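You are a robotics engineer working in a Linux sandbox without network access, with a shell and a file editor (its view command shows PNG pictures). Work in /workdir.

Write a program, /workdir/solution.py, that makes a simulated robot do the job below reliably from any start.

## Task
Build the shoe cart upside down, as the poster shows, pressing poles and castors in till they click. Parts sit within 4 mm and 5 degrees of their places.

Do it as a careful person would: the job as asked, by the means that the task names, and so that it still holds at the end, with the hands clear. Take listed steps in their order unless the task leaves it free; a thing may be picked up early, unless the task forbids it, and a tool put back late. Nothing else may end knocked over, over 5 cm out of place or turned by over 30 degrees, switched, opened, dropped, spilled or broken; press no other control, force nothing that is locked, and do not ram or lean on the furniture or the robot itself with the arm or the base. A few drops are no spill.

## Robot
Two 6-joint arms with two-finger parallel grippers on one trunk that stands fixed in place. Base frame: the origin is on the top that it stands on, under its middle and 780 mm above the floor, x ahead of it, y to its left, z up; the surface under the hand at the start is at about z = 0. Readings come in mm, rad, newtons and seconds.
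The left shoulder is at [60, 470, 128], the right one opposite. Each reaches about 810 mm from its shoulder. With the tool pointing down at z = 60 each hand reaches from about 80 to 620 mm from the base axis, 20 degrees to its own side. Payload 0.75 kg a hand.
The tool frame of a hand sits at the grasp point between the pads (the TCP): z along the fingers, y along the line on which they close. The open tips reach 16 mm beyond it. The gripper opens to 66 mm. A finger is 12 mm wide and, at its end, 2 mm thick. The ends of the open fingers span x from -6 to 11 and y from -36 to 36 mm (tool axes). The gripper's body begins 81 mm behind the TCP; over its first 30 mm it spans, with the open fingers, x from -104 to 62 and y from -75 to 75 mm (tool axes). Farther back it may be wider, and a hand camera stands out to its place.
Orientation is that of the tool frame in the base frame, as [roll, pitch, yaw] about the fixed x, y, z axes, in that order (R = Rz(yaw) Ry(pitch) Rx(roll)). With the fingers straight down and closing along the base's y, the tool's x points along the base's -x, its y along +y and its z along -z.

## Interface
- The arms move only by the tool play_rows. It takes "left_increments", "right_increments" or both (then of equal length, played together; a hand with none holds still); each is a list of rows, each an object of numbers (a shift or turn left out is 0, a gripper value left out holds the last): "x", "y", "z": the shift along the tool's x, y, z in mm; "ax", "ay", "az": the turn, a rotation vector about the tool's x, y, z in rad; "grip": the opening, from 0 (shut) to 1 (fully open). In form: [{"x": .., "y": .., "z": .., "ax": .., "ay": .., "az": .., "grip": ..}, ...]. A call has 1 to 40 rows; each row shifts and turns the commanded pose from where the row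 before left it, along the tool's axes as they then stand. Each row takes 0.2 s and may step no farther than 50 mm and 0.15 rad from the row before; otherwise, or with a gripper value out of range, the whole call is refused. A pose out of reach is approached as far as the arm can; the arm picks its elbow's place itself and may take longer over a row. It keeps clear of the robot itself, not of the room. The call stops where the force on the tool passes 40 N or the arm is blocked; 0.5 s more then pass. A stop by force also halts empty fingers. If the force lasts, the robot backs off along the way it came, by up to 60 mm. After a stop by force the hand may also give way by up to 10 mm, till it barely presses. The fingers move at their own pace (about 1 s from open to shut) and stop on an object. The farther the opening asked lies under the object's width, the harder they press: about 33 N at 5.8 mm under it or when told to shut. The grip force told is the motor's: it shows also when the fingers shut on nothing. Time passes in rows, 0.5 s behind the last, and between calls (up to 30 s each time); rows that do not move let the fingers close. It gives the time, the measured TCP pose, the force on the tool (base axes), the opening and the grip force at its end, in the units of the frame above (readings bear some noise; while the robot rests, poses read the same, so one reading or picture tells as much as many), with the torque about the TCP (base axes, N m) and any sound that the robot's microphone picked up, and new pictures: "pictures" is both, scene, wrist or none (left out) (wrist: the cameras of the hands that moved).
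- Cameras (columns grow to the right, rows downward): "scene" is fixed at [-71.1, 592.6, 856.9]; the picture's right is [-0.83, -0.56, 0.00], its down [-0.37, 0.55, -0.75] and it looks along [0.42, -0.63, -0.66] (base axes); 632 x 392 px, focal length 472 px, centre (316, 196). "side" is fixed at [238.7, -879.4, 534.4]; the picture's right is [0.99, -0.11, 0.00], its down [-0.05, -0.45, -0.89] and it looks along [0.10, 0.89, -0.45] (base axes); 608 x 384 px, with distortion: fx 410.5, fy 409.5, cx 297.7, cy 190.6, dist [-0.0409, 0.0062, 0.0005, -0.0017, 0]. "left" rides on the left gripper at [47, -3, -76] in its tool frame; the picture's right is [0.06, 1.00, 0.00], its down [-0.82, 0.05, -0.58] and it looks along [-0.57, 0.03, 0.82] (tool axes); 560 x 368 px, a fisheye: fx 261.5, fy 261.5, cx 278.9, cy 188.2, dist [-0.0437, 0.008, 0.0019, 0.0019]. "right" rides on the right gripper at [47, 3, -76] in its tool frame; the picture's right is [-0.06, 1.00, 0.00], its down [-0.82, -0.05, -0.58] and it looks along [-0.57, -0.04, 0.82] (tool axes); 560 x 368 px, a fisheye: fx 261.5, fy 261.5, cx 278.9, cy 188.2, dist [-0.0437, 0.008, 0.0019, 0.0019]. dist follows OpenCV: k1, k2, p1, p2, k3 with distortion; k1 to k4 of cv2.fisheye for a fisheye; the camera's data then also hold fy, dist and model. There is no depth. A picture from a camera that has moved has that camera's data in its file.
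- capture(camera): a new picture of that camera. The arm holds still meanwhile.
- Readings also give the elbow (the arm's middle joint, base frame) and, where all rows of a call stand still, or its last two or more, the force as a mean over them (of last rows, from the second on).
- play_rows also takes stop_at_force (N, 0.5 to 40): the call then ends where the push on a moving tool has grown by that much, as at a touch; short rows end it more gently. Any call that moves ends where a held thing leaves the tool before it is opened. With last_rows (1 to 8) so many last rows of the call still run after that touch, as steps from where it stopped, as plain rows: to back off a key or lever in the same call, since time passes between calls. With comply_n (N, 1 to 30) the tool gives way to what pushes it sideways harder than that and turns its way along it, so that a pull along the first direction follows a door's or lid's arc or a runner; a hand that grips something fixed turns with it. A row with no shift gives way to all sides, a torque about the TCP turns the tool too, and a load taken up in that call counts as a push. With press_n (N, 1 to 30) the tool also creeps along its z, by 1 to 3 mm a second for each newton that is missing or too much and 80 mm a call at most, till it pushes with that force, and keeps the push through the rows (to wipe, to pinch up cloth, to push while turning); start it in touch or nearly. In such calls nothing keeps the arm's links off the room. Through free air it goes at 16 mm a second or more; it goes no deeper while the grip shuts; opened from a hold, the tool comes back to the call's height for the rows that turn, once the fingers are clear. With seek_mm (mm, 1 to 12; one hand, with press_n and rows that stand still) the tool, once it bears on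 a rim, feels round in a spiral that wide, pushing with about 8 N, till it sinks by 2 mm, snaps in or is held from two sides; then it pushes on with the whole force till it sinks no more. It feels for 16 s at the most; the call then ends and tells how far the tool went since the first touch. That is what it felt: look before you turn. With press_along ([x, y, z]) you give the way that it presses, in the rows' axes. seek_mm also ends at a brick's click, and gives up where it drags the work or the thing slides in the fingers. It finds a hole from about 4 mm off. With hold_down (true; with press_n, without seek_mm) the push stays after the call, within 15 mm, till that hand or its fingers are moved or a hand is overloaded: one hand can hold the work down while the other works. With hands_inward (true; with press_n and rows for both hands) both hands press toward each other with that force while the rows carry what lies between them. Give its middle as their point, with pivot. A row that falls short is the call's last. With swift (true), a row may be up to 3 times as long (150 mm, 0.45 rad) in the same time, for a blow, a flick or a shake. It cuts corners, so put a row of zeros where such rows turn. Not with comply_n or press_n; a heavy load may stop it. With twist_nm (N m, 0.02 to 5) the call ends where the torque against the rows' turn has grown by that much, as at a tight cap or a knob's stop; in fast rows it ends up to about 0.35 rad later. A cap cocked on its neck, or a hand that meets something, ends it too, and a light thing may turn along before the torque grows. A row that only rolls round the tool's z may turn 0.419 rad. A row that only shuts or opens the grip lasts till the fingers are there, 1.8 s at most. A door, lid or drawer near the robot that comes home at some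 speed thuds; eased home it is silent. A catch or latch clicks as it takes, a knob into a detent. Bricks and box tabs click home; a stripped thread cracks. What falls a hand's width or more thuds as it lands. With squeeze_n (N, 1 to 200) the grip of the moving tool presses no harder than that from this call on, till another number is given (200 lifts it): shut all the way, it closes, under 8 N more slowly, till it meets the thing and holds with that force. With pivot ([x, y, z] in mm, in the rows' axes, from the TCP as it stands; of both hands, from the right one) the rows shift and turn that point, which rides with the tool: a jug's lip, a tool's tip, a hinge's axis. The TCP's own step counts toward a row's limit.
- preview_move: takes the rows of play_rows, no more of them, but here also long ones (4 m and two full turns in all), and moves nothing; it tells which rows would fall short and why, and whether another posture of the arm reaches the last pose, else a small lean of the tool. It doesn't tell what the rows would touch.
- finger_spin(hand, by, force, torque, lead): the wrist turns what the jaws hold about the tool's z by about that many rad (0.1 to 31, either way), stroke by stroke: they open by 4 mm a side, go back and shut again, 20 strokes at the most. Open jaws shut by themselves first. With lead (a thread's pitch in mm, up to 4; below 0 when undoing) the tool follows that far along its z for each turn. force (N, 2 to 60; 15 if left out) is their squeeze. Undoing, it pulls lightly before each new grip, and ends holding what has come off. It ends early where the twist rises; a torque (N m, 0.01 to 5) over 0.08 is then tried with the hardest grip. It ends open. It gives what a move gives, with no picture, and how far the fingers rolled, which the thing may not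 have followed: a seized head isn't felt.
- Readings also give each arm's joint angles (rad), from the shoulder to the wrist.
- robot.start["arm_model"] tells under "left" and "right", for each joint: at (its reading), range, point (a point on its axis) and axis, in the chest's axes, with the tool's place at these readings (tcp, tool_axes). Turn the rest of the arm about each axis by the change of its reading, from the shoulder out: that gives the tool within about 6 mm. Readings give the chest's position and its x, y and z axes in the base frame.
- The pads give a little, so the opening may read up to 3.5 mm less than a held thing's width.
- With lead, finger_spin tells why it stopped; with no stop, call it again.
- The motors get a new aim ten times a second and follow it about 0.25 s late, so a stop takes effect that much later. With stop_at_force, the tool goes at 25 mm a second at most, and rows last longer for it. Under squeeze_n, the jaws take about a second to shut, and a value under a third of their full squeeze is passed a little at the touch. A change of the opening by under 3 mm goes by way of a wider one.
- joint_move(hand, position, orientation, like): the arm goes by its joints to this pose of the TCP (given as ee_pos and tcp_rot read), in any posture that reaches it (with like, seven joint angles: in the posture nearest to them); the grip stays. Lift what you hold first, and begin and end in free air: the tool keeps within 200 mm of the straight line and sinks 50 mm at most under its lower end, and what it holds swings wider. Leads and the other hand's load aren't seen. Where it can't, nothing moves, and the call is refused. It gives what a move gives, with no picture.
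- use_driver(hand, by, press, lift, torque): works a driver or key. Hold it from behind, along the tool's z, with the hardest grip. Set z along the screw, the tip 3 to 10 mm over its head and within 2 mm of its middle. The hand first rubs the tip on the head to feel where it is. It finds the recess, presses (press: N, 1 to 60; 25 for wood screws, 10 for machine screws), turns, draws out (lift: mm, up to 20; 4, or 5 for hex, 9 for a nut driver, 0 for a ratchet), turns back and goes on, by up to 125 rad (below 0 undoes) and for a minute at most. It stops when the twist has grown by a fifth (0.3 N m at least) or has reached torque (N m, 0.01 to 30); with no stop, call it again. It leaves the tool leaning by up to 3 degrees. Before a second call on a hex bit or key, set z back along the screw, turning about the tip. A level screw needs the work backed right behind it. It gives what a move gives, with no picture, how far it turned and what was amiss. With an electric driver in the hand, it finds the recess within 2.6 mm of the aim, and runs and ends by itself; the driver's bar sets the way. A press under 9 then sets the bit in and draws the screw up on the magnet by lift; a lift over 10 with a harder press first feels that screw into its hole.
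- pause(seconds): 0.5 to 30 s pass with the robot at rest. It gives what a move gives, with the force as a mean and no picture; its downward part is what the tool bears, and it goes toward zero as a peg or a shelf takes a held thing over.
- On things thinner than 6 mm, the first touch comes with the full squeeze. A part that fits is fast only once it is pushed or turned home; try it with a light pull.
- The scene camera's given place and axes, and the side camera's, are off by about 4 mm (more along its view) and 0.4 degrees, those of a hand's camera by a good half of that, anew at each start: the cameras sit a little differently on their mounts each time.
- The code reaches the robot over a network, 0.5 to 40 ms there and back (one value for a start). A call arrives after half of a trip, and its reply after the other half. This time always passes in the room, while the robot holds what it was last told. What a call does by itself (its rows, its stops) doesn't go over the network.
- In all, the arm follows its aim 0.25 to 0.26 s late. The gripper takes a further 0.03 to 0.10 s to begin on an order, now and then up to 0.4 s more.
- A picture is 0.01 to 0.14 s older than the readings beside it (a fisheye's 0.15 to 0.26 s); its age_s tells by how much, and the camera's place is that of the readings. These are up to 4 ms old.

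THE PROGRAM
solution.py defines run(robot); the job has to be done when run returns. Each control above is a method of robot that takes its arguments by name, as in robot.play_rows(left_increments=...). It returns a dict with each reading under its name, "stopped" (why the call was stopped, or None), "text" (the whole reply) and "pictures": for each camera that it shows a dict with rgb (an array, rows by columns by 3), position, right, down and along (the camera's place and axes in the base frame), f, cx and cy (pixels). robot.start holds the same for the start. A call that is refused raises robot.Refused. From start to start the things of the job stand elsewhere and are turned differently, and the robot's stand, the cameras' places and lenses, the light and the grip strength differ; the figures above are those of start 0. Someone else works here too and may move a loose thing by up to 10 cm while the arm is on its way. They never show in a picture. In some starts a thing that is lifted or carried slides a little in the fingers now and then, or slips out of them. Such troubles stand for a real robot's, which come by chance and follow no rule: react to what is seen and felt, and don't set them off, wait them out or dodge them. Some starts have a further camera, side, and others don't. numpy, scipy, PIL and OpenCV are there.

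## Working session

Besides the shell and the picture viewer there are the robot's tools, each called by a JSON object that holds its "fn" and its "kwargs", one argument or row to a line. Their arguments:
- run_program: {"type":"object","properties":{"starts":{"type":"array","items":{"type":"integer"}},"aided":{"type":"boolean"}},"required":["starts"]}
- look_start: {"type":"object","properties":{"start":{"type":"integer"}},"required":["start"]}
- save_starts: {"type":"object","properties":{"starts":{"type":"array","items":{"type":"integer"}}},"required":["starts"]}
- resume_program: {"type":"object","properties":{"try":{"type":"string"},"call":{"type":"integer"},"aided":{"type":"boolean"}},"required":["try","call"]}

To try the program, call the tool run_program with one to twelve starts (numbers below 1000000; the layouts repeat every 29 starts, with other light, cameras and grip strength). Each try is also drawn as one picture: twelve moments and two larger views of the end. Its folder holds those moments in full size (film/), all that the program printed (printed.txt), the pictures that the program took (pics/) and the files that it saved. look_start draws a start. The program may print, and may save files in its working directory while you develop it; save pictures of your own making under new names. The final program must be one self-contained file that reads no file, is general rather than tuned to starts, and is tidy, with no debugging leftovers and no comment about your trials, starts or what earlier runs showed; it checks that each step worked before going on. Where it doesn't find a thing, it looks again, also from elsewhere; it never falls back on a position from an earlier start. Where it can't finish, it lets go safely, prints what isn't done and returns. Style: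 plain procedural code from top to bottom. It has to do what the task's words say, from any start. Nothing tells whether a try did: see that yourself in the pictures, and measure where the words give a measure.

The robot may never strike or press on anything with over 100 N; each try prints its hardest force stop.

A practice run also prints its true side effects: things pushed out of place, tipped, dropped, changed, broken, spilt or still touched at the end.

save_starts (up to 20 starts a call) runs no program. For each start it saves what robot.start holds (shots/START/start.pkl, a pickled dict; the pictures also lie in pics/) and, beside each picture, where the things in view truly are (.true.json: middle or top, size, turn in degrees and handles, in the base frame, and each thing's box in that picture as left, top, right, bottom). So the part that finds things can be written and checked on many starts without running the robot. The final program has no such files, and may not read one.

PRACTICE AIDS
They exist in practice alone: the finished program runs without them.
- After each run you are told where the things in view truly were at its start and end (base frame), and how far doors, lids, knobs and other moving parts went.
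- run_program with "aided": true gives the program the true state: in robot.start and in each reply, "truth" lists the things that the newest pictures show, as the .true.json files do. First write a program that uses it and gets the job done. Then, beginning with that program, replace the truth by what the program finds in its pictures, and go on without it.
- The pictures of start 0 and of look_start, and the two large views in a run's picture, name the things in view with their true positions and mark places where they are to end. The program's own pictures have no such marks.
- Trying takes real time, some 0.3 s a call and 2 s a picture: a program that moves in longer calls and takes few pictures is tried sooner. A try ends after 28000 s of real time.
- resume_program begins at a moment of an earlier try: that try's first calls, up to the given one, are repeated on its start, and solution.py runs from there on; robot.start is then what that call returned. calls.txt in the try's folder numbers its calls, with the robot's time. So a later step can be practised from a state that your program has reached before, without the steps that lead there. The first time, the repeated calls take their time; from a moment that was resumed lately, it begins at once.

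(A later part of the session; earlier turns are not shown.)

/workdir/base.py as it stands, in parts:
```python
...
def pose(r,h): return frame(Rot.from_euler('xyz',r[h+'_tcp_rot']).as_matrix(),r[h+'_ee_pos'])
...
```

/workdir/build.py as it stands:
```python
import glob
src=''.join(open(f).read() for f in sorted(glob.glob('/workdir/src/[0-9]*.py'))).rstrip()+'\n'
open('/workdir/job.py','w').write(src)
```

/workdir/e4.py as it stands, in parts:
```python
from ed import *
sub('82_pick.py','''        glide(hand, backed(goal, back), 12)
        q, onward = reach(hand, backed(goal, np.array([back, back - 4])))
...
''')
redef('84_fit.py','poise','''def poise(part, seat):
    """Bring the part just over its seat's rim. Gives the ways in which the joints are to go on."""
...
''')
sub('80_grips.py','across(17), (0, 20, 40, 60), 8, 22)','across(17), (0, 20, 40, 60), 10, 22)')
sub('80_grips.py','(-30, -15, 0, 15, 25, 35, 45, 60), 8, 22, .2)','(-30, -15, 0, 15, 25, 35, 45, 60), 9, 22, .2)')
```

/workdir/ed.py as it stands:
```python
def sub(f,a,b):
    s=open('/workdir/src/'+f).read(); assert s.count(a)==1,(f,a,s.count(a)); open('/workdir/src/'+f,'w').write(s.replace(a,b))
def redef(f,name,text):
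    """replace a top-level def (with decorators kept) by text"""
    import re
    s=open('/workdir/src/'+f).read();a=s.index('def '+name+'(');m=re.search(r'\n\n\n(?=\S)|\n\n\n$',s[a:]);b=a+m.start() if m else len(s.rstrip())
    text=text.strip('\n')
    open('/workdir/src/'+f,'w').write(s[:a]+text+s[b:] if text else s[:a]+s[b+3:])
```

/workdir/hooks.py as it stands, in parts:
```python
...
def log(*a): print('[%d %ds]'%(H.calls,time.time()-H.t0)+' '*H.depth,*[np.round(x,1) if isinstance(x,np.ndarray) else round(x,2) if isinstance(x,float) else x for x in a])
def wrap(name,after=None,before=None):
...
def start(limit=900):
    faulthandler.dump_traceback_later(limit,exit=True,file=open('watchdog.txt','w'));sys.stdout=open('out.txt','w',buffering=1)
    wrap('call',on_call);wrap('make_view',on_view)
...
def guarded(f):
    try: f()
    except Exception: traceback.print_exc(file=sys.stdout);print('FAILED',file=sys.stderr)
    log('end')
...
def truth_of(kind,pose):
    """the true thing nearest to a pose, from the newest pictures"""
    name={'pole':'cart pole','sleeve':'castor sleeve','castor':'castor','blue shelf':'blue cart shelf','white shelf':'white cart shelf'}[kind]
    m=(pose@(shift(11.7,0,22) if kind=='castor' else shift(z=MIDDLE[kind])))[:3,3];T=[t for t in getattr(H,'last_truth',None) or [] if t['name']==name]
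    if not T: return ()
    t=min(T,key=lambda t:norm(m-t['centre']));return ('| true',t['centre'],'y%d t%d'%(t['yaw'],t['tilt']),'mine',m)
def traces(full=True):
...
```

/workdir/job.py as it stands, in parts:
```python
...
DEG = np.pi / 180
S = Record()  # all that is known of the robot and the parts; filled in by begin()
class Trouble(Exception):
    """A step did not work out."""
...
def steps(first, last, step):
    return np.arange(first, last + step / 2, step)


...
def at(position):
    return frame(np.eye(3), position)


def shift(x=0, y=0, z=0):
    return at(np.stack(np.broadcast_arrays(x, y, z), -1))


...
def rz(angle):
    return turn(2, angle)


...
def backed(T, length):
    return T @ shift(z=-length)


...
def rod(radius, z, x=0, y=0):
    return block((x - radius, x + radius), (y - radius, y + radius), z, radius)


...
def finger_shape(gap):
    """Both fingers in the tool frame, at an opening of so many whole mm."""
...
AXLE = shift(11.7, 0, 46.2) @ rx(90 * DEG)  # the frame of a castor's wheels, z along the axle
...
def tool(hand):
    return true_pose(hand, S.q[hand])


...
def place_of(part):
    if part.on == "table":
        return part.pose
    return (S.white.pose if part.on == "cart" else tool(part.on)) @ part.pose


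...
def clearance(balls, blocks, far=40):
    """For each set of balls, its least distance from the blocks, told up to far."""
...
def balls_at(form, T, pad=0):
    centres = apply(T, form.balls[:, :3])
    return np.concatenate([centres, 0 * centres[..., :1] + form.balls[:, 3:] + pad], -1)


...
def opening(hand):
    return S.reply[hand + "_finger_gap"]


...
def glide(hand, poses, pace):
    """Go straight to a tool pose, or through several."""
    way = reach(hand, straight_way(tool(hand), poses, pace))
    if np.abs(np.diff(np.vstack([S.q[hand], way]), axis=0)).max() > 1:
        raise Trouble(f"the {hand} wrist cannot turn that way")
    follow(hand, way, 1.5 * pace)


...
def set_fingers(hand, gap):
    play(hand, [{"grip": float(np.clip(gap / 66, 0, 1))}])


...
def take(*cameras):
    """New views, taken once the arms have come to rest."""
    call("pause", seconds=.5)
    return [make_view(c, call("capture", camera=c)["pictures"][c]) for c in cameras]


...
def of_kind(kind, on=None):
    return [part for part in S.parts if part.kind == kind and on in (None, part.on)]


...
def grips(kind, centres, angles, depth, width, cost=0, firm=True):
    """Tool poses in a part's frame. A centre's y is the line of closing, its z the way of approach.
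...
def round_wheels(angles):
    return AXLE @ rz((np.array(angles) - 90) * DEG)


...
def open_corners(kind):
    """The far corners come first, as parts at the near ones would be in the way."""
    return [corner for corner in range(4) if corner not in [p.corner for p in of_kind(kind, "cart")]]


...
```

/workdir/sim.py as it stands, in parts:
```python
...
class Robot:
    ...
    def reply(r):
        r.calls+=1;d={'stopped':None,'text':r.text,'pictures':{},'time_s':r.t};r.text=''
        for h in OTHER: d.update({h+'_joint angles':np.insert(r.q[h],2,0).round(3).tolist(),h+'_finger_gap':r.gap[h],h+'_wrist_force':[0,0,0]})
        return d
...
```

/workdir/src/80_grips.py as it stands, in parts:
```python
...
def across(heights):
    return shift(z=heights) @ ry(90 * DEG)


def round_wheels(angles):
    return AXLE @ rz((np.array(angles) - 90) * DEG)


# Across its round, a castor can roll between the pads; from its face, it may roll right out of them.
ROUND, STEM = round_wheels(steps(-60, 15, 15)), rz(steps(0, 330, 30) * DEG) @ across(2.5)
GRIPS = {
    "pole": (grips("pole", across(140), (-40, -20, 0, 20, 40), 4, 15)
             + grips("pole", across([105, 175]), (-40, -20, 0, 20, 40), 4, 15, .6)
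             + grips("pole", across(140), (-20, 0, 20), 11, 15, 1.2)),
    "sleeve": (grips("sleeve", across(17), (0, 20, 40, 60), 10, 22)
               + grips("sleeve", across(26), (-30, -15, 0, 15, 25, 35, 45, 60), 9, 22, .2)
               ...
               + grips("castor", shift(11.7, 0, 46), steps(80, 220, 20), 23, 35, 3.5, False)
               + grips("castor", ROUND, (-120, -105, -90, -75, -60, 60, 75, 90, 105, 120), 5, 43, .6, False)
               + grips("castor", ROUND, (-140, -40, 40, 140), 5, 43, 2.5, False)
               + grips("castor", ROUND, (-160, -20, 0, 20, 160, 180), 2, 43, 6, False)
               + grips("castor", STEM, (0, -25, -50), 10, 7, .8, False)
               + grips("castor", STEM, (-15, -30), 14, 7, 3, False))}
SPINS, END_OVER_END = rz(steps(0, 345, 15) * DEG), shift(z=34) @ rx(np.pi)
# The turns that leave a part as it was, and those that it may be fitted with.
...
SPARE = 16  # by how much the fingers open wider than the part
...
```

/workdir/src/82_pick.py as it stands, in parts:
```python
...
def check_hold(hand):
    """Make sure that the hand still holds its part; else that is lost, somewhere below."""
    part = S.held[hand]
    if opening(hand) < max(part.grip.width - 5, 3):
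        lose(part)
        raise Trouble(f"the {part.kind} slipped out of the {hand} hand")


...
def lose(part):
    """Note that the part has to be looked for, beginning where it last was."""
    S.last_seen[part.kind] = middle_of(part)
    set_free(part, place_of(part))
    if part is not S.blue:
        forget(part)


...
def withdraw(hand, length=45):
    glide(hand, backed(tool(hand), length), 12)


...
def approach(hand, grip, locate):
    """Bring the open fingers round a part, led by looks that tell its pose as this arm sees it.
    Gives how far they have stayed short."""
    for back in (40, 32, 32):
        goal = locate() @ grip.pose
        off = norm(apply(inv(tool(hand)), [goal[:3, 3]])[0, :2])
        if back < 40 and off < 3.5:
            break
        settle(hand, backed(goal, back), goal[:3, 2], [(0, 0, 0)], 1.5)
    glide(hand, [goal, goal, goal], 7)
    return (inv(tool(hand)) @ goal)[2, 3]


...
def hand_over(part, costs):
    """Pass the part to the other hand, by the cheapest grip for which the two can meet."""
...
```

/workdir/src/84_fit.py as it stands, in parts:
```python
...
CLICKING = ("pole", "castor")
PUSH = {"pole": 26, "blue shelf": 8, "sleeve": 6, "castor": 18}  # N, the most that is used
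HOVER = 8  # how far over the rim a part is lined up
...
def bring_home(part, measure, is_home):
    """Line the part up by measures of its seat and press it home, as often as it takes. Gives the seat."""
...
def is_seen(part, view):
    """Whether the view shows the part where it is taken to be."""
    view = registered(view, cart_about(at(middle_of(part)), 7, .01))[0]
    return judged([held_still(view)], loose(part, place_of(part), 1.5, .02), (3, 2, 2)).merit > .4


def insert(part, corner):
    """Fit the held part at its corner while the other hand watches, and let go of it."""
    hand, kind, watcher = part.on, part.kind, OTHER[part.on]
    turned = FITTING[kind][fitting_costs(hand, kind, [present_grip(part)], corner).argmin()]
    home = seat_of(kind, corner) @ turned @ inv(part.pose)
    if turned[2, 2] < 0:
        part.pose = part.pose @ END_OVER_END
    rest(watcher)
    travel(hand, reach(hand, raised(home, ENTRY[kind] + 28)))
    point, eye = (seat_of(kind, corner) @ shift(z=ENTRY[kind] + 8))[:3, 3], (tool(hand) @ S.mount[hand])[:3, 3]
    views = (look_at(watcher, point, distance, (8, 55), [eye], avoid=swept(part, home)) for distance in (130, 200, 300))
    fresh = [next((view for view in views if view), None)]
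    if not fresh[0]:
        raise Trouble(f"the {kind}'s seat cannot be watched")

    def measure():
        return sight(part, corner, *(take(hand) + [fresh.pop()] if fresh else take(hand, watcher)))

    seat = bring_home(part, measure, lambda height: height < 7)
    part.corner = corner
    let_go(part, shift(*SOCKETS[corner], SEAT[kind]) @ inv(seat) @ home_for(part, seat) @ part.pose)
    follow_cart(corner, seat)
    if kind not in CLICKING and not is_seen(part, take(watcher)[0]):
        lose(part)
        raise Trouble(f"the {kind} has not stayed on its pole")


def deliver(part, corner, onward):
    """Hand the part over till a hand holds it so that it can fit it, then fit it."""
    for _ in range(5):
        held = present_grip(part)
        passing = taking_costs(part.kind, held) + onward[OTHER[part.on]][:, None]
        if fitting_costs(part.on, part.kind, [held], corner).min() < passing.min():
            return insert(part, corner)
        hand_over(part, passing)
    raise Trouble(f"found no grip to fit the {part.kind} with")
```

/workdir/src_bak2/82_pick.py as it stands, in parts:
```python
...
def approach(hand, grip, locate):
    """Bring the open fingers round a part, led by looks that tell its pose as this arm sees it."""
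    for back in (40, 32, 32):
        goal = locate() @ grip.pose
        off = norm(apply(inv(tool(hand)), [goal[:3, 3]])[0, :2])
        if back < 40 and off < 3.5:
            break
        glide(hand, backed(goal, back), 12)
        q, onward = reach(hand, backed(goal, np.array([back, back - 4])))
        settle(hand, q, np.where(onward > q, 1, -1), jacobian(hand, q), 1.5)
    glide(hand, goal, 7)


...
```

```bash
cd /workdir; cat hooks.py e5.py t81.py t76.py ed.py; free -m; df -h /workdir | tail -1
```

```text
"""dev only: wraps job.py's functions with logging, keeps views, checkpoints"""
import os;os.environ['OMP_NUM_THREADS']='1'
import sys,faulthandler,pickle,time,traceback,functools
sys.path.insert(0,'/workdir')
import build,job
from job import *
np.set_printoptions(suppress=True,linewidth=200,precision=2)
H=Record(calls=0,t0=time.time(),views=0,truth={},depth=0)
def log(*a): print('[%d %ds]'%(H.calls,time.time()-H.t0)+' '*H.depth,*[np.round(x,1) if isinstance(x,np.ndarray) else round(x,2) if isinstance(x,float) else x for x in a])
def wrap(name,after=None,before=None):
    f=getattr(job,name)
    @functools.wraps(f)
    def g(*a,**k):
        if before: before(*a,**k)
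        r=f(*a,**k)
        if after: after(r,*a,**k)
        return r
    setattr(job,name,g)
def on_call(r,control,**k):
    H.calls+=1
    for t in r.get('truth') or []: H.truth[(t['name'],tuple(t['centre']))]=t
    H.last_truth=r.get('truth') or getattr(H,'last_truth',None)
    if 'heard' in r['text']: log('HEARD',[l for l in r['text'].split('\n') if 'heard' in l])
    if r.get('stopped'): log('STOPPED',r['stopped'])
SHAPE_NAMES={}
def slim(v):
    return dict(camera=v.camera,lens=v.lens,pose=v.pose,q=dict(S.q),gaps={h:opening(h) for h in OTHER},errors=dict(S.errors),mount=dict(S.mount),white=dict(S.white_tint),
                parts=[(p.kind,p.on,place_of(p)) for p in S.parts],truth=getattr(H,'last_truth',None),call=H.calls)
def on_view(v,*a,**k):
    v.n=H.views=H.views+1;os.makedirs('views',exist_ok=True);pickle.dump(slim(v),open('views/%03d.pkl'%v.n,'wb'))
def checkpoint(name=None):
    d={k:v for k,v in vars(S).items() if k not in('robot',)};d['reply']={k:v for k,v in S.reply.items() if k not in('pictures',)}
    name='state_%d.pkl'%H.calls;pickle.dump((d,H.calls,H.views),open(name,'wb'));log('CHECKPOINT',name)
def restore(robot,path):
    d,H.calls,H.views=pickle.load(open('/workdir/runs/'+path,'rb'));vars(S).update(d);S.robot=robot;S.reply={**S.reply,**robot.start}
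def start(limit=900):
    faulthandler.dump_traceback_later(limit,exit=True,file=open('watchdog.txt','w'));sys.stdout=open('out.txt','w',buffering=1)
    wrap('call',on_call);wrap('make_view',on_view)
def truths(name): return [t for t in H.truth.values() if t['name']==name]
def guarded(f):
    try: f()
    except Exception: traceback.print_exc(file=sys.stdout);print('FAILED',file=sys.stderr)
    log('end')
def nm(p): return p.kind+'@'+str(middle_of(p).round())
def err(A,B): return untwist(inv(A)@B)*[1,1,1,57.3,57.3,57.3]
def trace(name,desc=None,res=None):
    f=getattr(job,name)
    @functools.wraps(f)
    def g(*a,**k):
        if desc: log('>',name,*desc(*a,**k))
        H.depth+=1
        try: r=f(*a,**k)
        except Trouble as e: H.depth-=1;log('!',name,e);raise
        H.depth-=1
        if res: log('<',name,*res(r,*a,**k))
        return r
    setattr(job,name,g)
def gd(g): return 'w%d %s z%s'%(g.width,(g.pose@shift(x=3))[:3,3].round(),g.pose[:3,2].round(1))
def truth_of(kind,pose):
    """the true thing nearest to a pose, from the newest pictures"""
    name={'pole':'cart pole','sleeve':'castor sleeve','castor':'castor','blue shelf':'blue cart shelf','white shelf':'white cart shelf'}[kind]
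    m=(pose@(shift(11.7,0,22) if kind=='castor' else shift(z=MIDDLE[kind])))[:3,3];T=[t for t in getattr(H,'last_truth',None) or [] if t['name']==name]
    if not T: return ()
    t=min(T,key=lambda t:norm(m-t['centre']));return ('| true',t['centre'],'y%d t%d'%(t['yaw'],t['tilt']),'mine',m)
def traces(full=True):
    last={}
    wrap('search',lambda r,*a,**k:last.update(search=r));wrap('fit',lambda r,*a,**k:last.update(prev=last.get('fit'),fit=r))
    wrap('offset_between',lambda r,*a,**k:last.update(ob=r));wrap('judged',lambda r,*a,**k:last.update(judged=r))
    trace('pick',lambda p,h,g,aim:(nm(p),'tilt %d'%(tilt_of(p.pose)/DEG),h,gd(g),'cost',float(g.cost),'wider',float(aim.width-g.width)),lambda r,p,h,g,aim:('gap',opening(h)))
    trace('hand_over',lambda p,c:(p.kind,p.on,float(c.min())))
    trace('insert',lambda p,c:(p.kind,p.on,c,gd(present_grip(p))),lambda r,p,c:('white',S.white.pose[:3,3],float(heading(S.white.pose)/DEG),*truth_of('white shelf',S.white.pose)))
    trace('put_down',lambda p:(p.kind,),lambda r,p:(middle_of(p),p.pose[2,:3]))
    for n in ('find_shelves','calibrate','uncover_white','fit_blue_shelf','lower_shelf','set_shelf_down'): trace(n,lambda:(),lambda r:('white',S.white.pose[:3,3],float(heading(S.white.pose)/DEG),'blue',place_of(S.blue)[:3,3],*truth_of('blue shelf',place_of(S.blue))))
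    trace('move_by_rim',lambda t,a:(float(a/DEG),),lambda r,*a:());trace('take_shelf',lambda g,gap:(gap,),lambda r,*a:('gap',opening('left'),*truth_of('blue shelf',place_of(S.blue))));trace('find_again',lambda s:(s.kind,),lambda r,s:(s.pose[:3,3],))
    trace('plan_turning',None,lambda r:(r[0].pose[:3,3],np.array(r[1])[:,:3,3].round().tolist()))
    trace('fit_next',lambda k:(k,open_corners(k)),lambda r,*a:(checkpoint() if full else '',))
    trace('survey',lambda *a:a,lambda r,*a:('v%d'%H.views,[nm(p) for p in S.parts]))
    wrap('press',before=lambda p,s,*a:last.update(pressing=(p,s),steps=[]))
    wrap('drive',lambda r,*a:last.get('pressing') and last['steps'].append('%.1f/%.0f'%(height_over(*last['pressing'][::-1]),S.reply[{'left':'left','right':'right'}.get(last['pressing'][0].on,'left')+'_wrist_force'][2])))
    trace('press',None,lambda r,p,s,*a:(last.pop('pressing') and 'height',float(r),(inv(s)@place_of(p))[:2,3],'F',np.array(S.reply[p.on+'_wrist_force']),' '.join(last['steps'])))
    trace('poise',None,lambda r,p,s:('off',(inv(s)@place_of(p))[:3,3]-[0,0,ENTRY[p.kind]],'tilt',(inv(s)@place_of(p))[:2,2]*57.3))
    if not full: return
    trace('look_in_hand',None,lambda r,p:('v%d'%H.views,float(last['search'].scores[0]),err(p.grip.pose,inv(p.pose)),'gap',opening(p.on)))
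    trace('sight',None,lambda r,p,c,*w:('v%d'%H.views,'off',(inv(r)@place_of(p))[:3,3]-[0,0,ENTRY[p.kind]],'tilt',(inv(r)@place_of(p))[:2,2]*57.3,'local',err(seat_of(p.kind,c),r)[:3],'doubt',float(last['ob'][1]),'sc',last['prev'].scores.round(2).tolist(),*truth_of(p.kind,place_of(p))))
    trace('shelf_in_cart',None,lambda r,v:('v%d'%H.views,err(shift(z=268)@rz(np.pi),r),last['search'].scores.round(2).tolist(),*truth_of('blue shelf',S.white.pose@r)))
    trace('is_seen',None,lambda r,p,v:('v%d'%H.views,r,float(last['judged'].merit),*truth_of(p.kind,place_of(p))))
    trace('grasp',None,lambda r,h,p,g:(h,opening(h),*truth_of(p.kind,place_of(p))))
    trace('inspect',lambda p:(p.kind,(p.pose@DRUMS[p.kind][1])[:3,3]),lambda r,p:('v%d'%H.views,None) if not r else ('v%d'%H.views,r.places[0][:3,3],float(r.merit),float(r.lead)))
    f=job.approach
    def approach(hand,grip,locate):
        def loc():
            P=locate();log('locate v%d'%H.views,float(last['search'].scores[0]),float(last['fit'].scores[0]),err(tool(hand),P@grip.pose));last['goal']=P@grip.pose;return P
        r=f(hand,grip,loc);log('arrived',err(last['goal'],tool(hand)));return r
    job.approach=approach
def few_attempts(n):
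    f=job.persist;job.persist=lambda attempts,*a:f(min(attempts,n),*a)
"""castors into sleeves that stand on the table"""
from hooks import *
def go(robot):
    job.begin(robot);job.prepare();checkpoint()
    sl=[p for p in of_kind('sleeve') if abs(p.pose[2,2])>.9];E=Record(c=0,n=0)
    for p in sl: p.pose=at(middle_of(p))@shift(z=-17)
    job.seat_of=lambda kind,c:sl[c].pose@shift(z=19)
    job.cart_about=lambda pivot,slack,turn:thing([sl[E.c]],pivot,np.repeat([slack,turn],3))
    job.follow_cart=lambda *a:None
    def let_go(part,pose):
        hand=part.on;P=place_of(part);job.set_fingers(hand,part.grip.width+SPARE);set_free(part,P);job.withdraw(hand);part.kind='castor';part.on='cart';part.pose=inv(S.white.pose)@P
        job.take(hand);log('after',*truth_of('castor',P),*truth_of('sleeve',sl[E.c].pose))
    job.let_go=let_go
    pt=job.push_toward
    def push(hand,T,way,force):
        pt(hand,T,way,force);p=S.held[hand];P=place_of(p)
        log('   step push %.0f'%norm(force),'z %.1f'%(P[2,3]-sl[E.c].pose[2,3]-19),'gap',opening(hand),'F',np.array(S.reply[hand+'_wrist_force']),*truth_of('castor',P),*truth_of('sleeve',sl[E.c].pose)[:3])
    job.push_toward=push
    po,pr=job.poise,job.press;E.off=np.eye(4)
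    job.poise=lambda p,s:po(p,s@E.off)
    def press(p,s,way):
        s=s@E.off;E.off=np.eye(4);return pr(p,s,way)
    job.press=press
    def ease(c): return min(finishing_costs('castor',c)[h].min() for h in OTHER)
    free=[c for c in range(len(sl)) if ease(c)<4];log('sleeves',[(middle_of(p).round(),c in free) for c,p in enumerate(sl)])
    def one():
        c=E.c;on=job.finishing_costs('castor',c) if free else {h:np.array([0 if g.firm else 99 for g in GRIPS['castor']]) for h in OTHER}
        if not free: on={h:np.minimum(on[h],(taking_table('castor')+on[OTHER[h]]).min(1)) for h in OTHER}
        part=S.held['left'] or S.held['right']
        if part:
            part.misses+=1
            if part.misses%3==0: job.empty_hands();part=None
            else: job.look_in_hand(part)
        if not part:
            job.find_parts('castor');ps=[p for p in of_kind('castor','table')]
            def hard(p):
                w={h:picking_ways(h,p) for h in OTHER};k=cheapest_pick(p,w,on)[0];return -1 if k>=40 else min(x.costs.min() for x in w.values())+(abs(p.pose[2,1])>.7)*3-5*p.misses
            part,*way=job.best_pick([max(ps,key=hard)],[on]);job.pick(part,*way)
        if free: job.deliver(part,c,on);free.remove(c)
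        else:
            if not part.grip.firm: job.hand_over(part,taking_costs('castor',present_grip(part))+on[OTHER[part.on]][:,None])
            job.put_down(part)
    for n in range(4):
        E.c=min(free,key=ease) if free else 0;a=S.random.uniform(0,7);E.off=shift(5.5*np.cos(a),5.5*np.sin(a)) if n==1 else np.eye(4);log('CASTOR',n,'offset',E.off[:2,3])
        try: job.persist(4,one)
        except Trouble as t: log('gave up',t);job.empty_hands()
        if time.time()-H.t0>1150: break
from off import *
neck=[rod(10.2,(15,26)),rod(4,(0,15))]
for g in GRIPS['castor']:
    if g.width==43:
        r=[float(clearance(balls_at(finger_shape(g.width+s),backed(g.pose,b)),neck)) for s,b in((0,0),(16,0),(16,15),(8,15))]
        if g.pose[1,2]>=0: print(g.cost,g.pose[:3,2].round(1),g.pose[:3,1].round(1),np.round(r,1))
import sim,sys
from job import *
np.set_printoptions(suppress=True,linewidth=200,precision=1)
for s in map(int,sys.argv[1:]):
    robot=sim.Robot(s,render=False,errors=0);sim.known(robot);sim.blind(robot);begin(robot);sim.job.prepare()
    if s in(4,21): S.blue.pose=laid_flat(S.white.pose) @ shift(-15, 252)
    allp=list(S.parts)
    def ease(p,more=()):
        w={h:picking_ways(h,p,more) for h in OTHER};c,h,g,aim=cheapest_pick(p,w,{h:np.zeros(len(GRIPS[p.kind])) for h in OTHER});return '%.1f%s%d+%d/%.1f'%(c,h[0],g.width,aim.width-g.width,g.cost)
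    for p in of_kind('castor')+of_kind('sleeve'):
        S.parts=list(allp);a=ease(p)
        S.parts=[q for q in allp if q.kind!='pole' and not(p.kind=='castor' and q.kind=='sleeve')];b=ease(p,built_cart())
        S.parts=[q for q in S.parts if q.kind!=p.kind or q is p];c=ease(p,built_cart());d=ease(p)
        if float(c[:3])>4: print(s,p.kind,middle_of(p).round(),'t%d'%(tilt_of(p.pose)/DEG),'start',a,'built',b,'built alone',c,'unbuilt alone',d,flush=True)
def sub(f,a,b):
    s=open('/workdir/src/'+f).read(); assert s.count(a)==1,(f,a,s.count(a)); open('/workdir/src/'+f,'w').write(s.replace(a,b))
def redef(f,name,text):
    """replace a top-level def (with decorators kept) by text"""
    import re
    s=open('/workdir/src/'+f).read();a=s.index('def '+name+'(');m=re.search(r'\n\n\n(?=\S)|\n\n\n$',s[a:]);b=a+m.start() if m else len(s.rstrip())
    text=text.strip('\n')
    open('/workdir/src/'+f,'w').write(s[:a]+text+s[b:] if text else s[:a]+s[b+3:])
               total        used        free      shared  buff/cache   available
Mem:            3987         364        3493          13         362        3622
Swap:              0           0           0
/dev/vda        252G  4.8G   77G   6% /
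```

```bash
cd /workdir; cat > t82.py <<'E'
from off import *
neck=[rod(10.2,(15,26)),rod(4,(0,15))]
A=(-160,-140,-120,-105,-90,-75,-60,-40,-20,0,20,40,60,75,90,105,120,140,160,180)
print('     ',A)
for a in steps(-60,15,15):
    row=[]
    for b in A:
        gs=grips('castor',round_wheels([a]),(b,),5 if abs(b) not in (0,20,160,180) else 2,43)
        row.append(min([float(clearance(balls_at(finger_shape(43+s),g.pose),neck)) for s in (0,16) for g in gs],default=-9))
    print(a,np.round(row,0))
E
python t82.py; timeout 500 python t76.py 0 1 2 3 5 7 9 11 25 > /tmp/t76_before.txt; wc -l /tmp/t76_before.txt
```

```text
      (-160, -140, -120, -105, -90, -75, -60, -40, -20, 0, 20, 40, 60, 75, 90, 105, 120, 140, 160, 180)
-60.0 [  2.  -2.  -5. -12. -12. -12.  -5.  -2.   2.   5.   5.   3.   2.   2.   3.   2.   2.   3.   5.   5.]
-45.0 [ 9.  5.  1. -4. -3. -4.  1.  5.  9. 12. 11. 10.  8.  9.  9.  9.  8. 10. 11. 12.]
-30.0 [15. 13.  9.  8.  8.  8.  9. 13. 15. 17. 17. 15. 14. 14. 15. 14. 14. 15. 17. 17.]
-15.0 [14. 10.  8.  7.  7.  7.  8. 10. 14. 17. 17. 15. 14. 14. 15. 14. 14. 15. 17. 17.]
0.0 [ 7.  3.  0.  0. -0.  0.  0.  3.  7. 10. 10.  9.  7.  8.  8.  8.  7.  9. 10. 10.]
15.0 [-1. -3. -6. -6. -6. -6. -6. -3. -1.  3.  4.  3.  2.  2.  2.  2.  2.  3.  4.  3.]
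3 /tmp/t76_before.txt
```

```bash
cd /workdir; cat /tmp/t76_before.txt; cp -r src src_bak3; cat > e.py <<'E'
from ed import *
sub('82_pick.py','glide(hand, [goal, goal, goal], 7)','glide(hand, goal, 7)')
sub('80_grips.py','ROUND, STEM = round_wheels(steps(-60, 15, 15))','ROUND, STEM = round_wheels((-30, -15, -45, 0))')
sub('80_grips.py','''               + grips("castor", ROUND, (-120, -105, -90, -75, -60, 60, 75, 90, 105, 120), 5, 43, .6, False)
               + grips("castor", ROUND, (-140, -40, 40, 140), 5, 43, 2.5, False)
''','''               + grips("castor", ROUND[:2], steps(-120, -60, 15), 5, 43, .6, False)
               + grips("castor", ROUND, steps(60, 120, 15), 5, 43, .6, False)
               + grips("castor", ROUND[:2], (-140, -40, 40, 140), 5, 43, 2.5, False)
               + grips("castor", ROUND[2:], (40, 140), 5, 43, 2.5, False)
''')
sub('80_grips.py','''               + grips("castor", STEM, (0, -25, -50), 10, 7, .8, False)
               + grips("castor", STEM, (-15, -30), 14, 7, 3, False))}
''','''               + stem_grips((-13, -25), 8, .8) + stem_grips([-50], 10, 1.1) + stem_grips((-15, -30), 14, 3))}
''')
sub('80_grips.py','''def round_wheels(angles):
    return AXLE @ rz((np.array(angles) - 90) * DEG)
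''','''def stem_grips(angles, depth, cost):
    """Grips on a castor's stem. It is short, so the hand's camera should see it from the side."""
    some = grips("castor", rz(steps(0, 330, 30) * DEG) @ across(2.5), angles, depth, STEM, cost, False)
    for grip in some:
        grip.cost += 3 * (grip.pose[2, :3] @ (-.37, 0, .93)) ** 2
    return some
''')
sub('80_grips.py','ROUND, STEM = round_wheels((-30, -15, -45, 0)), rz(steps(0, 330, 30) * DEG) @ across(2.5)','ROUND = AXLE @ rz(np.array([-120, -105, -135, -90]) * DEG)\nSTEM = 7  # the width of a castor\'s stem')
redef('82_pick.py','grasp','''
def shut(hand):
    try:
        set_fingers(hand, 0)
    except Trouble:
        glide(hand, backed(tool(hand), 2), 7)
        set_fingers(hand, 0)


def grasp(hand, part, grip):
    """Shut the fingers and make sure that they hold the part as they should."""
    shut(hand)
    if grip.width == STEM and abs(opening(hand) - STEM) > 3.8:  # on the collar, or past the stem's end
        toward_collar = grip.pose[2, :3]
        T = tool(hand) @ at(-4 * toward_collar if opening(hand) > STEM else 4 * toward_collar + [0, 0, 2])
        set_fingers(hand, STEM + SPARE)
        glide(hand, [backed(T, 12), T], 7)
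        shut(hand)
    if abs(opening(hand) - grip.width) > 3.8:
        set_fingers(hand, grip.width + SPARE)
        withdraw(hand)
        raise Trouble(f"the {hand} hand did not get hold of the {part.kind}")
    S.held[hand], part.on, part.pose, part.grip = part, hand, inv(grip.pose), grip
''')
sub('84_fit.py','"castor": 18}','"castor": 14}')
E
python e.py; python - <<'E'
import sys;sys.path.insert(0,'/workdir')
from off import *
for g in GRIPS['castor']:
    if g.width==7 and abs(g.pose[1,2])<.05 and g.pose[0,2]>0: print(round(g.cost,1),g.pose[:3,2].round(2),g.pose[:3,0].round(2),g.pose[:3,3].round(1),[round(float(clearance(balls_at(finger_shape(w),g.pose),[rod(10.2,(15,26))])),1) for w in (7,23)])
print(len(GRIPS['castor']))
E
timeout 500 python t76.py 0 1 2 3 5 7 9 11 25
```

```text
3 sleeve [600. -51.  17.] t0 start 0.7r22+0/0.2 built 40.0l22+0/0.0 built alone 40.0l22+0/0.0 unbuilt alone 0.4r22+0/0.2
5 castor [ 581. -103.   28.] t51 start 10.2r35+18/3.5 built 10.0r35+18/2.0 built alone 10.0r35+18/2.0 unbuilt alone 10.0r35+18/2.0
25 castor [ 734. -131.   26.] t177 start 9.0r7+9/3.0 built 9.4r7+9/3.0 built alone 9.4r7+9/3.0 unbuilt alone 9.0r7+9/3.0
1.8 [0.97 0.   0.22] [ 0.22  0.   -0.97] [-8.5  0.   3.6] [4.3, 6.1]
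0.9 [0.97 0.   0.22] [-0.22  0.    0.97] [-7.1 -0.  -2.2] [3.8, 5.8]
2.4 [0.91 0.   0.42] [ 0.42  0.   -0.91] [-8.5  0.   1.8] [3.9, 5.2]
0.8 [0.91 0.   0.42] [-0.42  0.    0.91] [-6.  -0.  -3.6] [3.5, 4.8]
3.8 [0.64 0.   0.77] [ 0.77  0.   -0.64] [-8.7  0.  -3.2] [4.1, 4.9]
1.8 [0.64 0.   0.77] [-0.77  0.    0.64] [-4.1 -0.  -7.1] [3.8, 4.7]
4.1 [0.97 0.   0.26] [ 0.26  0.   -0.97] [-14.3   0.    1.8] [6.3, 7.0]
3.0 [0.97 0.   0.26] [-0.26  0.    0.97] [-12.7  -0.   -4. ] [5.8, 6.6]
4.9 [0.87 0.   0.5 ] [ 0.5   0.   -0.87] [-13.6   0.   -1.9] [6.5, 7.2]
3.1 [0.87 0.   0.5 ] [-0.5   0.    0.87] [-10.6  -0.   -7.1] [6.1, 6.8]
342
3 sleeve [600. -51.  17.] t0 start 0.7r22+0/0.2 built 40.0l22+0/0.0 built alone 40.0l22+0/0.0 unbuilt alone 0.4r22+0/0.2
5 castor [ 581. -103.   28.] t51 start 10.2r35+18/3.5 built 10.0r35+18/2.0 built alone 10.0r35+18/2.0 unbuilt alone 10.0r35+18/2.0
11 castor [ 413. -155.   23.] t97 start 0.9r7+0/0.9 built 23.8r7+18/1.8 built alone 19.4r7+18/1.8 unbuilt alone 0.9r7+0/0.9
25 castor [ 734. -131.   26.] t177 start 9.0r7+9/3.0 built 9.4r7+9/3.0 built alone 9.4r7+9/3.0 unbuilt alone 9.0r7+9/3.0
```

```bash
cd /workdir; cat src/40_paths.py; cat src/78_survey.py
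```

```text
# ---------------------------------------------------------------- what stands where

WEIGHT = {"blue shelf": 4, "pole": .6, "sleeve": .1, "castor": .3}  # N
MIDDLE = {"white shelf": 17, "blue shelf": 17, "pole": 154, "sleeve": 17, "castor": 40, "rack": 0}
FIXTURES = [(MAST, np.eye(4))] + [(ARM_BASE, SHOULDER[hand]) for hand in OTHER]


def new_part(kind, pose):
    """A part's pose is given in the frame of what it is on: the table, the cart or a hand."""
    part = Record(kind=kind, on="table", pose=pose, corner=None, inspected=False, misses=0)
    S.parts.append(part)
    return part


def place_of(part):
    if part.on == "table":
        return part.pose
    return (S.white.pose if part.on == "cart" else tool(part.on)) @ part.pose


def middle_of(part):
    return (place_of(part) @ shift(z=MIDDLE[part.kind]))[:3, 3]


def body(part):
    return SHAPES[part.kind], place_of(part)


def hand_bodies(T, gap):
    return [(finger_shape(round(gap)), T), (PALM, T)]


def arm_bodies(hand, q=None):
    q = S.q[hand] if q is None else q
    upper, fore, _ = links(hand, q)
    return [(UPPER_ARM, upper), (FOREARM, fore)] + hand_bodies(true_pose(hand, q), opening(hand))


def blocks_of(bodies):
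    return [moved(T, one) for form, T in bodies for one in form.blocks]


def cart_core():
    """A block that keeps the arms from reaching through the cart, unless a part has fallen into it."""
    core = [moved(S.white.pose, block((-120, 120), (-50, 50), (0, 268)))]
    inside = any(clearance(np.r_[middle_of(p), 55][None], core) < 0
                 for p in S.parts if p.on == "table" and p.kind in DRUMS)
    return [] if inside else core


def built_cart():
    """The blocks of the poles and the blue shelf as they will stand."""
    bodies = [(SHAPES["pole"], S.white.pose @ shift(x, y, SEAT["pole"])) for x, y in SOCKETS]
    return blocks_of(bodies + [(SHAPES["blue shelf"], S.white.pose @ shift(z=SEAT["blue shelf"]))]) + cart_core()


def obstacles(hand=None, but=None):
    """The blocks that an arm has to keep clear of; with no hand named, the arms are left out."""
    bodies = FIXTURES + (arm_bodies(OTHER[hand]) if hand else [])
    bodies += [body(part) for part in S.parts if part is not but
               and (part.on not in OTHER or part.on == OTHER.get(hand))]
    return [TABLE] + S.furniture + blocks_of(bodies) + (cart_core() if S.blue.on == "cart" else [])


def clearance(balls, blocks, far=40):
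    """For each set of balls, its least distance from the blocks, told up to far."""
    flat = balls.reshape(-1, 4).T.astype(np.float32)
    least = np.full(flat.shape[1], far, np.float32)
    reach = flat[3] + far
    for T, half, corner in blocks:
        extent = np.abs(T[:3, :3]) @ (half + [corner, corner, 0])
        near = np.flatnonzero(np.abs(flat[1] - np.float32(T[1, 3])) - reach < extent[1])
        for k in (2, 0):
            near = near[np.abs(flat[k, near] - T[k, 3]) - reach[near] < extent[k]]
        if len(near):
            x, y, z = np.abs(T[:3, :3].T @ (flat[:3, near] - T[:3, 3:])) - half[:, None]
            side = np.hypot(x.clip(0), y.clip(0)) + np.maximum(x, y).clip(None, 0) - corner
            distance = np.hypot(side.clip(0), z.clip(0)) + np.maximum(side, z).clip(None, 0)
            least[near] = np.minimum(least[near], distance - flat[3, near])
    return least.reshape(balls.shape[:-1]).min(-1)


def balls_at(form, T, pad=0):
    centres = apply(T, form.balls[:, :3])
    return np.concatenate([centres, 0 * centres[..., :1] + form.balls[:, 3:] + pad], -1)


def forearm_clearance(hand, q, kind, pose):
    """The room between the forearm and a part that its hand holds at that pose."""
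    _, fore, T = links(hand, q)
    return clearance(balls_at(SHAPES[kind], inv(fore) @ T @ pose), FOREARM.blocks)


def arm_clearance(hand, q, gap, blocks, load=None, in_transit=False):
    """The room round an arm at q. Only in transit must fingers and load stay over the clutter."""
    upper, fore, _ = links(hand, q)
    T = true_pose(hand, q)
    clutter = [moved(shift(z=S.clutter_height if in_transit else 18), TABLE)] + S.clutter
    bulk = [balls_at(UPPER_ARM, upper, 6), balls_at(FOREARM, fore, 6), balls_at(PALM, T, 6)]
    fine = [balls_at(finger_shape(round(gap)), T)]
    fine += [balls_at(SHAPES[load.kind], T @ load.pose)] if load else []
    room = np.minimum(clearance(np.concatenate(bulk, -2), blocks + clutter),
                      clearance(np.concatenate(fine, -2), blocks + clutter * in_transit))
    return np.minimum(room, forearm_clearance(hand, q, load.kind, load.pose)) if load else room


# ---------------------------------------------------------------- paths

JOINT_SCALE = np.array([550, 550, 450, 220, 260, 130])  # roughly how far the hand sweeps, mm / rad


def sweep(a, b):
    return norm((a - b) * JOINT_SCALE, axis=-1)


def route(hand, goal, margin):
    """Postures that lead to the goal with the margin kept, or None. Two random trees are grown."""
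    blocks, start = obstacles(hand), S.q[hand].copy()

    def room(q):
        return arm_clearance(hand, q, opening(hand), blocks, S.held[hand], True)

    ends = np.array([start, goal])
    room_at_ends = room(ends) - 1.5

    def free_part(a, b):
        """The postures from a toward b that are free, and whether they get there."""
        q = np.linspace(a, b, int(sweep(a, b) / margin) + 2)[1:]
        needed = (room_at_ends + .12 * sweep(q[:, None], ends)).min(1).clip(None, margin)
        count = np.r_[room(q) >= needed, False].argmin()
        return q[:count], count == len(q)

    def grow(tree, target, length):
        k = sweep(np.array([branch[-1] for branch in tree]), target).argmin()
        root = tree[k][-1]
        share = min(1, length / max(sweep(root, target), 1e-6))
        q, arrived = free_part(root, root + (target - root) * share)
        if len(q):
            tree.append(tree[k] + [q[-1]])
        return len(q) > 0, arrived

    trees, path = ([[start]], [[goal]]), None
    for k in range(900):
        near, far = trees[k % 2], trees[1 - k % 2]
        centre = ends[S.random.integers(2)] if k % 3 else REST
        sample = np.clip(centre + S.random.normal(size=6) * [.4, .4, .4, .8, .6, .8], LOW, HIGH)
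        if (k == 0 or grow(near, sample, 220)[0]) and grow(far, near[-1][-1], np.inf)[1]:
            path = trees[0][-1] + trees[1][-1][-2::-1]
            break
    for _ in range(30 if path else 0):
        if len(path) < 3:
            break
        i, j = sorted(S.random.choice(len(path) - 1, 2, replace=False))
        a, b = (path[k] + (path[k + 1] - path[k]) * S.random.random() for k in (i, j))
        if free_part(path[i], path[j + 1])[1]:
            path = path[:i + 1] + path[j + 1:]
        elif free_part(a, b)[1]:
            path = path[:i + 1] + [a, b] + path[j + 1:]
    return path and path[1:]


# ---------------------------------------------------------------- searching the table

# Where the hands look for parts: beside the shelves first, then over the rest of the table.
FIRST_LOOKS = [(190, -100), (400, -100), (610, -100), (610, -310), (400, -310), (190, -310)]
MORE_LOOKS = [(330, -250), (500, -200), (550, -500), (330, -500), (610, 110), (400, 110), (170, 110),
              (200, 310), (400, 310), (600, 300)]
TOP_DECK = 288  # the height of the fitted blue shelf's deck


def of_kind(kind, on=None):
    return [part for part in S.parts if part.kind == kind and on in (None, part.on)]


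def forget(part):
    S.parts = [p for p in S.parts if p is not part]


def best_views(views, point):
    """Up to three views that show what is round the point well."""
    def quality(view):
        local = apply(inv(view.pose), point + grid(*[(-18, 18)] * 3))
        return sample(open_area(view), project(view.lens, local)).mean() ** 2 / norm(local.mean(0))

    return sorted((v for v in views if quality(v) > .001), key=quality, reverse=True)[:3]


def close_look(point, eyes=()):
    """A view from near by, with whichever hand is free and gets there."""
    hands = sorted(OTHER, key=lambda hand: norm(SHOULDER[hand][:3, 3] - point))
    views = (look_at(hand, point, 150, (40, 90), eyes) for hand in hands if not S.held[hand])
    return next((view for view in views if view), None)


def known_blocks(but=None):
    bodies = [body(p) for p in S.parts if p.kind != "rack" and p is not but]
    return blocks_of(FIXTURES + bodies) + S.furniture[:1]


def inspect(part):
    """Look at a small part from several sides till its pose is sure. Gives the fit, or None."""
    point, views, found = (part.pose @ DRUMS[part.kind][1])[:3, 3], [], None
    for _ in range(4):
        view = close_look(point, [v.pose[:3, 3] for v in views])
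        views += [view] if view else []
        if len(views) >= 2 or (views and not view):
            near = [T[:3, 3] for T in spots(part.kind, views, 3, known_blocks(part), TOP_DECK * (point[2] > 200))
                    if 8 < norm(T[:3, 3] - point) < 50]
            found = max((recognise(part, p, views) for p in [point] + near[:1]), key=lambda f: f.merit)
            if found.merit < .45 or (found.merit > .65 and found.lead > .04) or not view:
                break
    return found if found and found.merit > .55 else None


def is_free(part):
    """Whether the part's middle lies outside all other things that are known."""
    return clearance(np.r_[middle_of(part), 0][None], known_blocks(part)) > 4


def add_found(kind, views):
    """Note the parts of a kind that the views show and that are not known yet."""
    part, finds = Record(kind=kind, on="table", pose=np.eye(4)), []
    for floor in (0, TOP_DECK) if S.blue.on == "cart" else (0,):
        for spot in spots(kind, views, 7 - len(of_kind(kind)), known_blocks(), floor):
            near = best_views(views, spot[:3, 3])
            if near:
                finds.append(find_pole(part, spot, views) if kind == "pole"
                             else recognise(part, spot[:3, 3], near))
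    for found in sorted(finds, key=lambda f: -f.merit):
        part.pose = found.places[0]
        if len(of_kind(kind)) < 4 and found.merit > (.65 if kind == "pole" else .42) and is_free(part):
            doubtful = kind != "pole" and (found.merit < .7 or len(found.views) < 2)
            found = inspect(part) if doubtful else found
            part.pose = found.places[0] if found else part.pose
            if found and is_free(part):
                new_part(kind, part.pose).inspected = doubtful


def add_rack(views):
    poles = np.array([p.pose @ shift(z=154) for p in of_kind("pole", "table")])
    x, y, _ = np.median(poles[:, :3, 2], 0)
    rack = new_part("rack", at(np.r_[np.median(poles[:, :2, 3], 0), 28]) @ rz(np.arctan2(y, x)))
    found = search(views, thing([rack], rack.pose, (4, 3, .5, .001, .001, .01)))
    if found.scores[0] > .25:
        rack.pose = found.places[0]


def survey(kinds, near=None):
    """Search till four parts of each kind are known, beginning near the given point."""
    looks, views = [np.array([x, y, 15.]) for x, y in FIRST_LOOKS + MORE_LOOKS], []
    if near is not None:
        looks.sort(key=lambda point: norm(point[:2] - near[:2]))
        looks.insert(0, np.r_[near[:2], 15])
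        if S.blue.on == "cart":
            looks.insert(1, middle_of(S.blue))
    for k, point in enumerate(looks):
        hand = "left" if point[1] > 60 else "right"
        if not S.held[OTHER[hand]]:
            rest(OTHER[hand])
        view = look_at(hand, point, 250, (50 if point[2] < 200 else 25, 90),
                       show=point + grid(*[(-100, 0, 100)] * 2, [0]))
        views += [view] if view else []
        if view and (near is not None or k + 1 >= len(FIRST_LOOKS)):
            for kind in [kind for kind in kinds if len(of_kind(kind)) < 4]:
                add_found(kind, views)
                for one in views:
                    one.fields.clear()
                if len(of_kind("pole", "table")) == 4 and not of_kind("rack"):
                    add_rack(views)
            if all(len(of_kind(kind)) == 4 for kind in kinds):
                break
```

```bash
cd /workdir; cat > e.py <<'E'
from ed import *
sub('82_pick.py','''        lose(part)
        raise Trouble(f"the {part.kind} slipped''','''        lose(part)
        set_fingers(hand, part.grip.width + SPARE)
        raise Trouble(f"the {part.kind} slipped''')
sub('84_fit.py','''    seat = bring_home(part, measure, lambda height: height < 7)
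''','''    try:
        seat = bring_home(part, measure, lambda height: height < 7)
    except Trouble:
        for sleeve in of_kind("sleeve", "cart"):
            if sleeve.corner == corner and not is_seen(sleeve, take(watcher)[0]):
                lose(sleeve)
        raise
''')
sub('84_fit.py','hand_over(part, passing)','hand_over(part, passing + (part.misses - 1) * S.random.random(passing.shape))')
E
python e.py; cat >> hooks.py <<'E'
def castor_logs():
    import resource
    pt=job.push_toward
    def push(hand,T,way,force):
        pt(hand,T,way,force);p=S.held[hand]
        if p.kind=='castor':
            P=place_of(p);log('   step push %.0f'%norm(force),'gap',opening(hand),'F',np.array(S.reply[hand+'_wrist_force']),*truth_of('castor',P),*truth_of('sleeve',P@shift(z=-19))[:3])
    job.push_toward=push
    pr=job.press;n={}
    def press(p,s,way):
        c=S.clicks;h=pr(p,s,way)
        if p.kind=='castor' and S.clicks==c and h<4:
            k=tuple(open_corners('castor'));n[k]=n.get(k,0)+1;log('NOCLICK',n[k])
            if n[k]>=3 and opening(p.on)>30: S.clicks+=1;log('FAKED CLICK')
        return h
    job.press=press
    wrap('shut',lambda r,h:log('shut',h,opening(h)))
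    wrap('let_go',lambda r,*a:log('rss',resource.getrusage(0).ru_maxrss//1000))
E
cat > solution.py <<'E'
import sys;sys.path.insert(0,'/workdir')
from hooks import *
def run(robot):
    start(5400);traces();castor_logs();guarded(lambda:job.run(robot))
E
cat dryall.sh; time bash dryall.sh blind 0 11 21 5
```

```text
mode=$1; shift
printf '%s\n' "$@" | xargs -P2 -I{} timeout 560 python dry.py $mode {}
for s in "$@"; do echo "== $s: $(grep -c hand_over dry/$mode$s/out.txt) hand-overs; $(tail -1 dry/$mode$s/out.txt); miss $(grep ENTER dry/$mode$s/out.txt | sed 's/.*miss \[\([0-9. ]*\)\].*/\1/' | tr '\n' ' ')"; grep -E 'trying|giving|CLOSE|Error|elsewhere|LET GO' dry/$mode$s/out.txt | cut -c1-150| sed 's/CLOSE arm \([a-z]*\).*/CLOSE \1/' | uniq -c; done
== 0: 2 hand-overs; RSS 155; miss 1. 0.9 0.7 0.7 1.2 1.4 0.5 0.9 0.7 0.5 1.2 0.6 0.6 1.4 5.1 0.7 0.9 
== 11: 2 hand-overs; RSS 205; miss 1.1 0.7 0.8 0.9 0.9 1.1 0.1 0.6 0.7 0.6 0.9 0.9 1. 8.7 0.6 5.7 0.9 1.3 
      1    LET GO castor [ 111. -145.   20.]
== 21: 6 hand-overs; RSS 204; miss 1.1 1. 0.7 1.1 3.2 2.  3.3 2.1 0.9 6.7 0.2 1.4 1.1 0.2 1. 0.3 8.1 1. 
      1    LET GO sleeve [115. 205.   2.]
== 5: 8 hand-overs; RSS 209; miss 0. 1.5 0.9 1. 2.2 1.4 1.9 0.9 1.3 0.7 0.8 1.2 0.7 13.4 13.2 13.9 12.5 12.1 13. 13.8 13.8 14.5 12.9 12.5 13.7 0.8 0.7 1.5 
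      2 trying again: the castor does not go home
      1    LET GO castor [ 110. -190.   13.]
real	1m53.927s
user	3m27.183s
sys	0m3.673s
```

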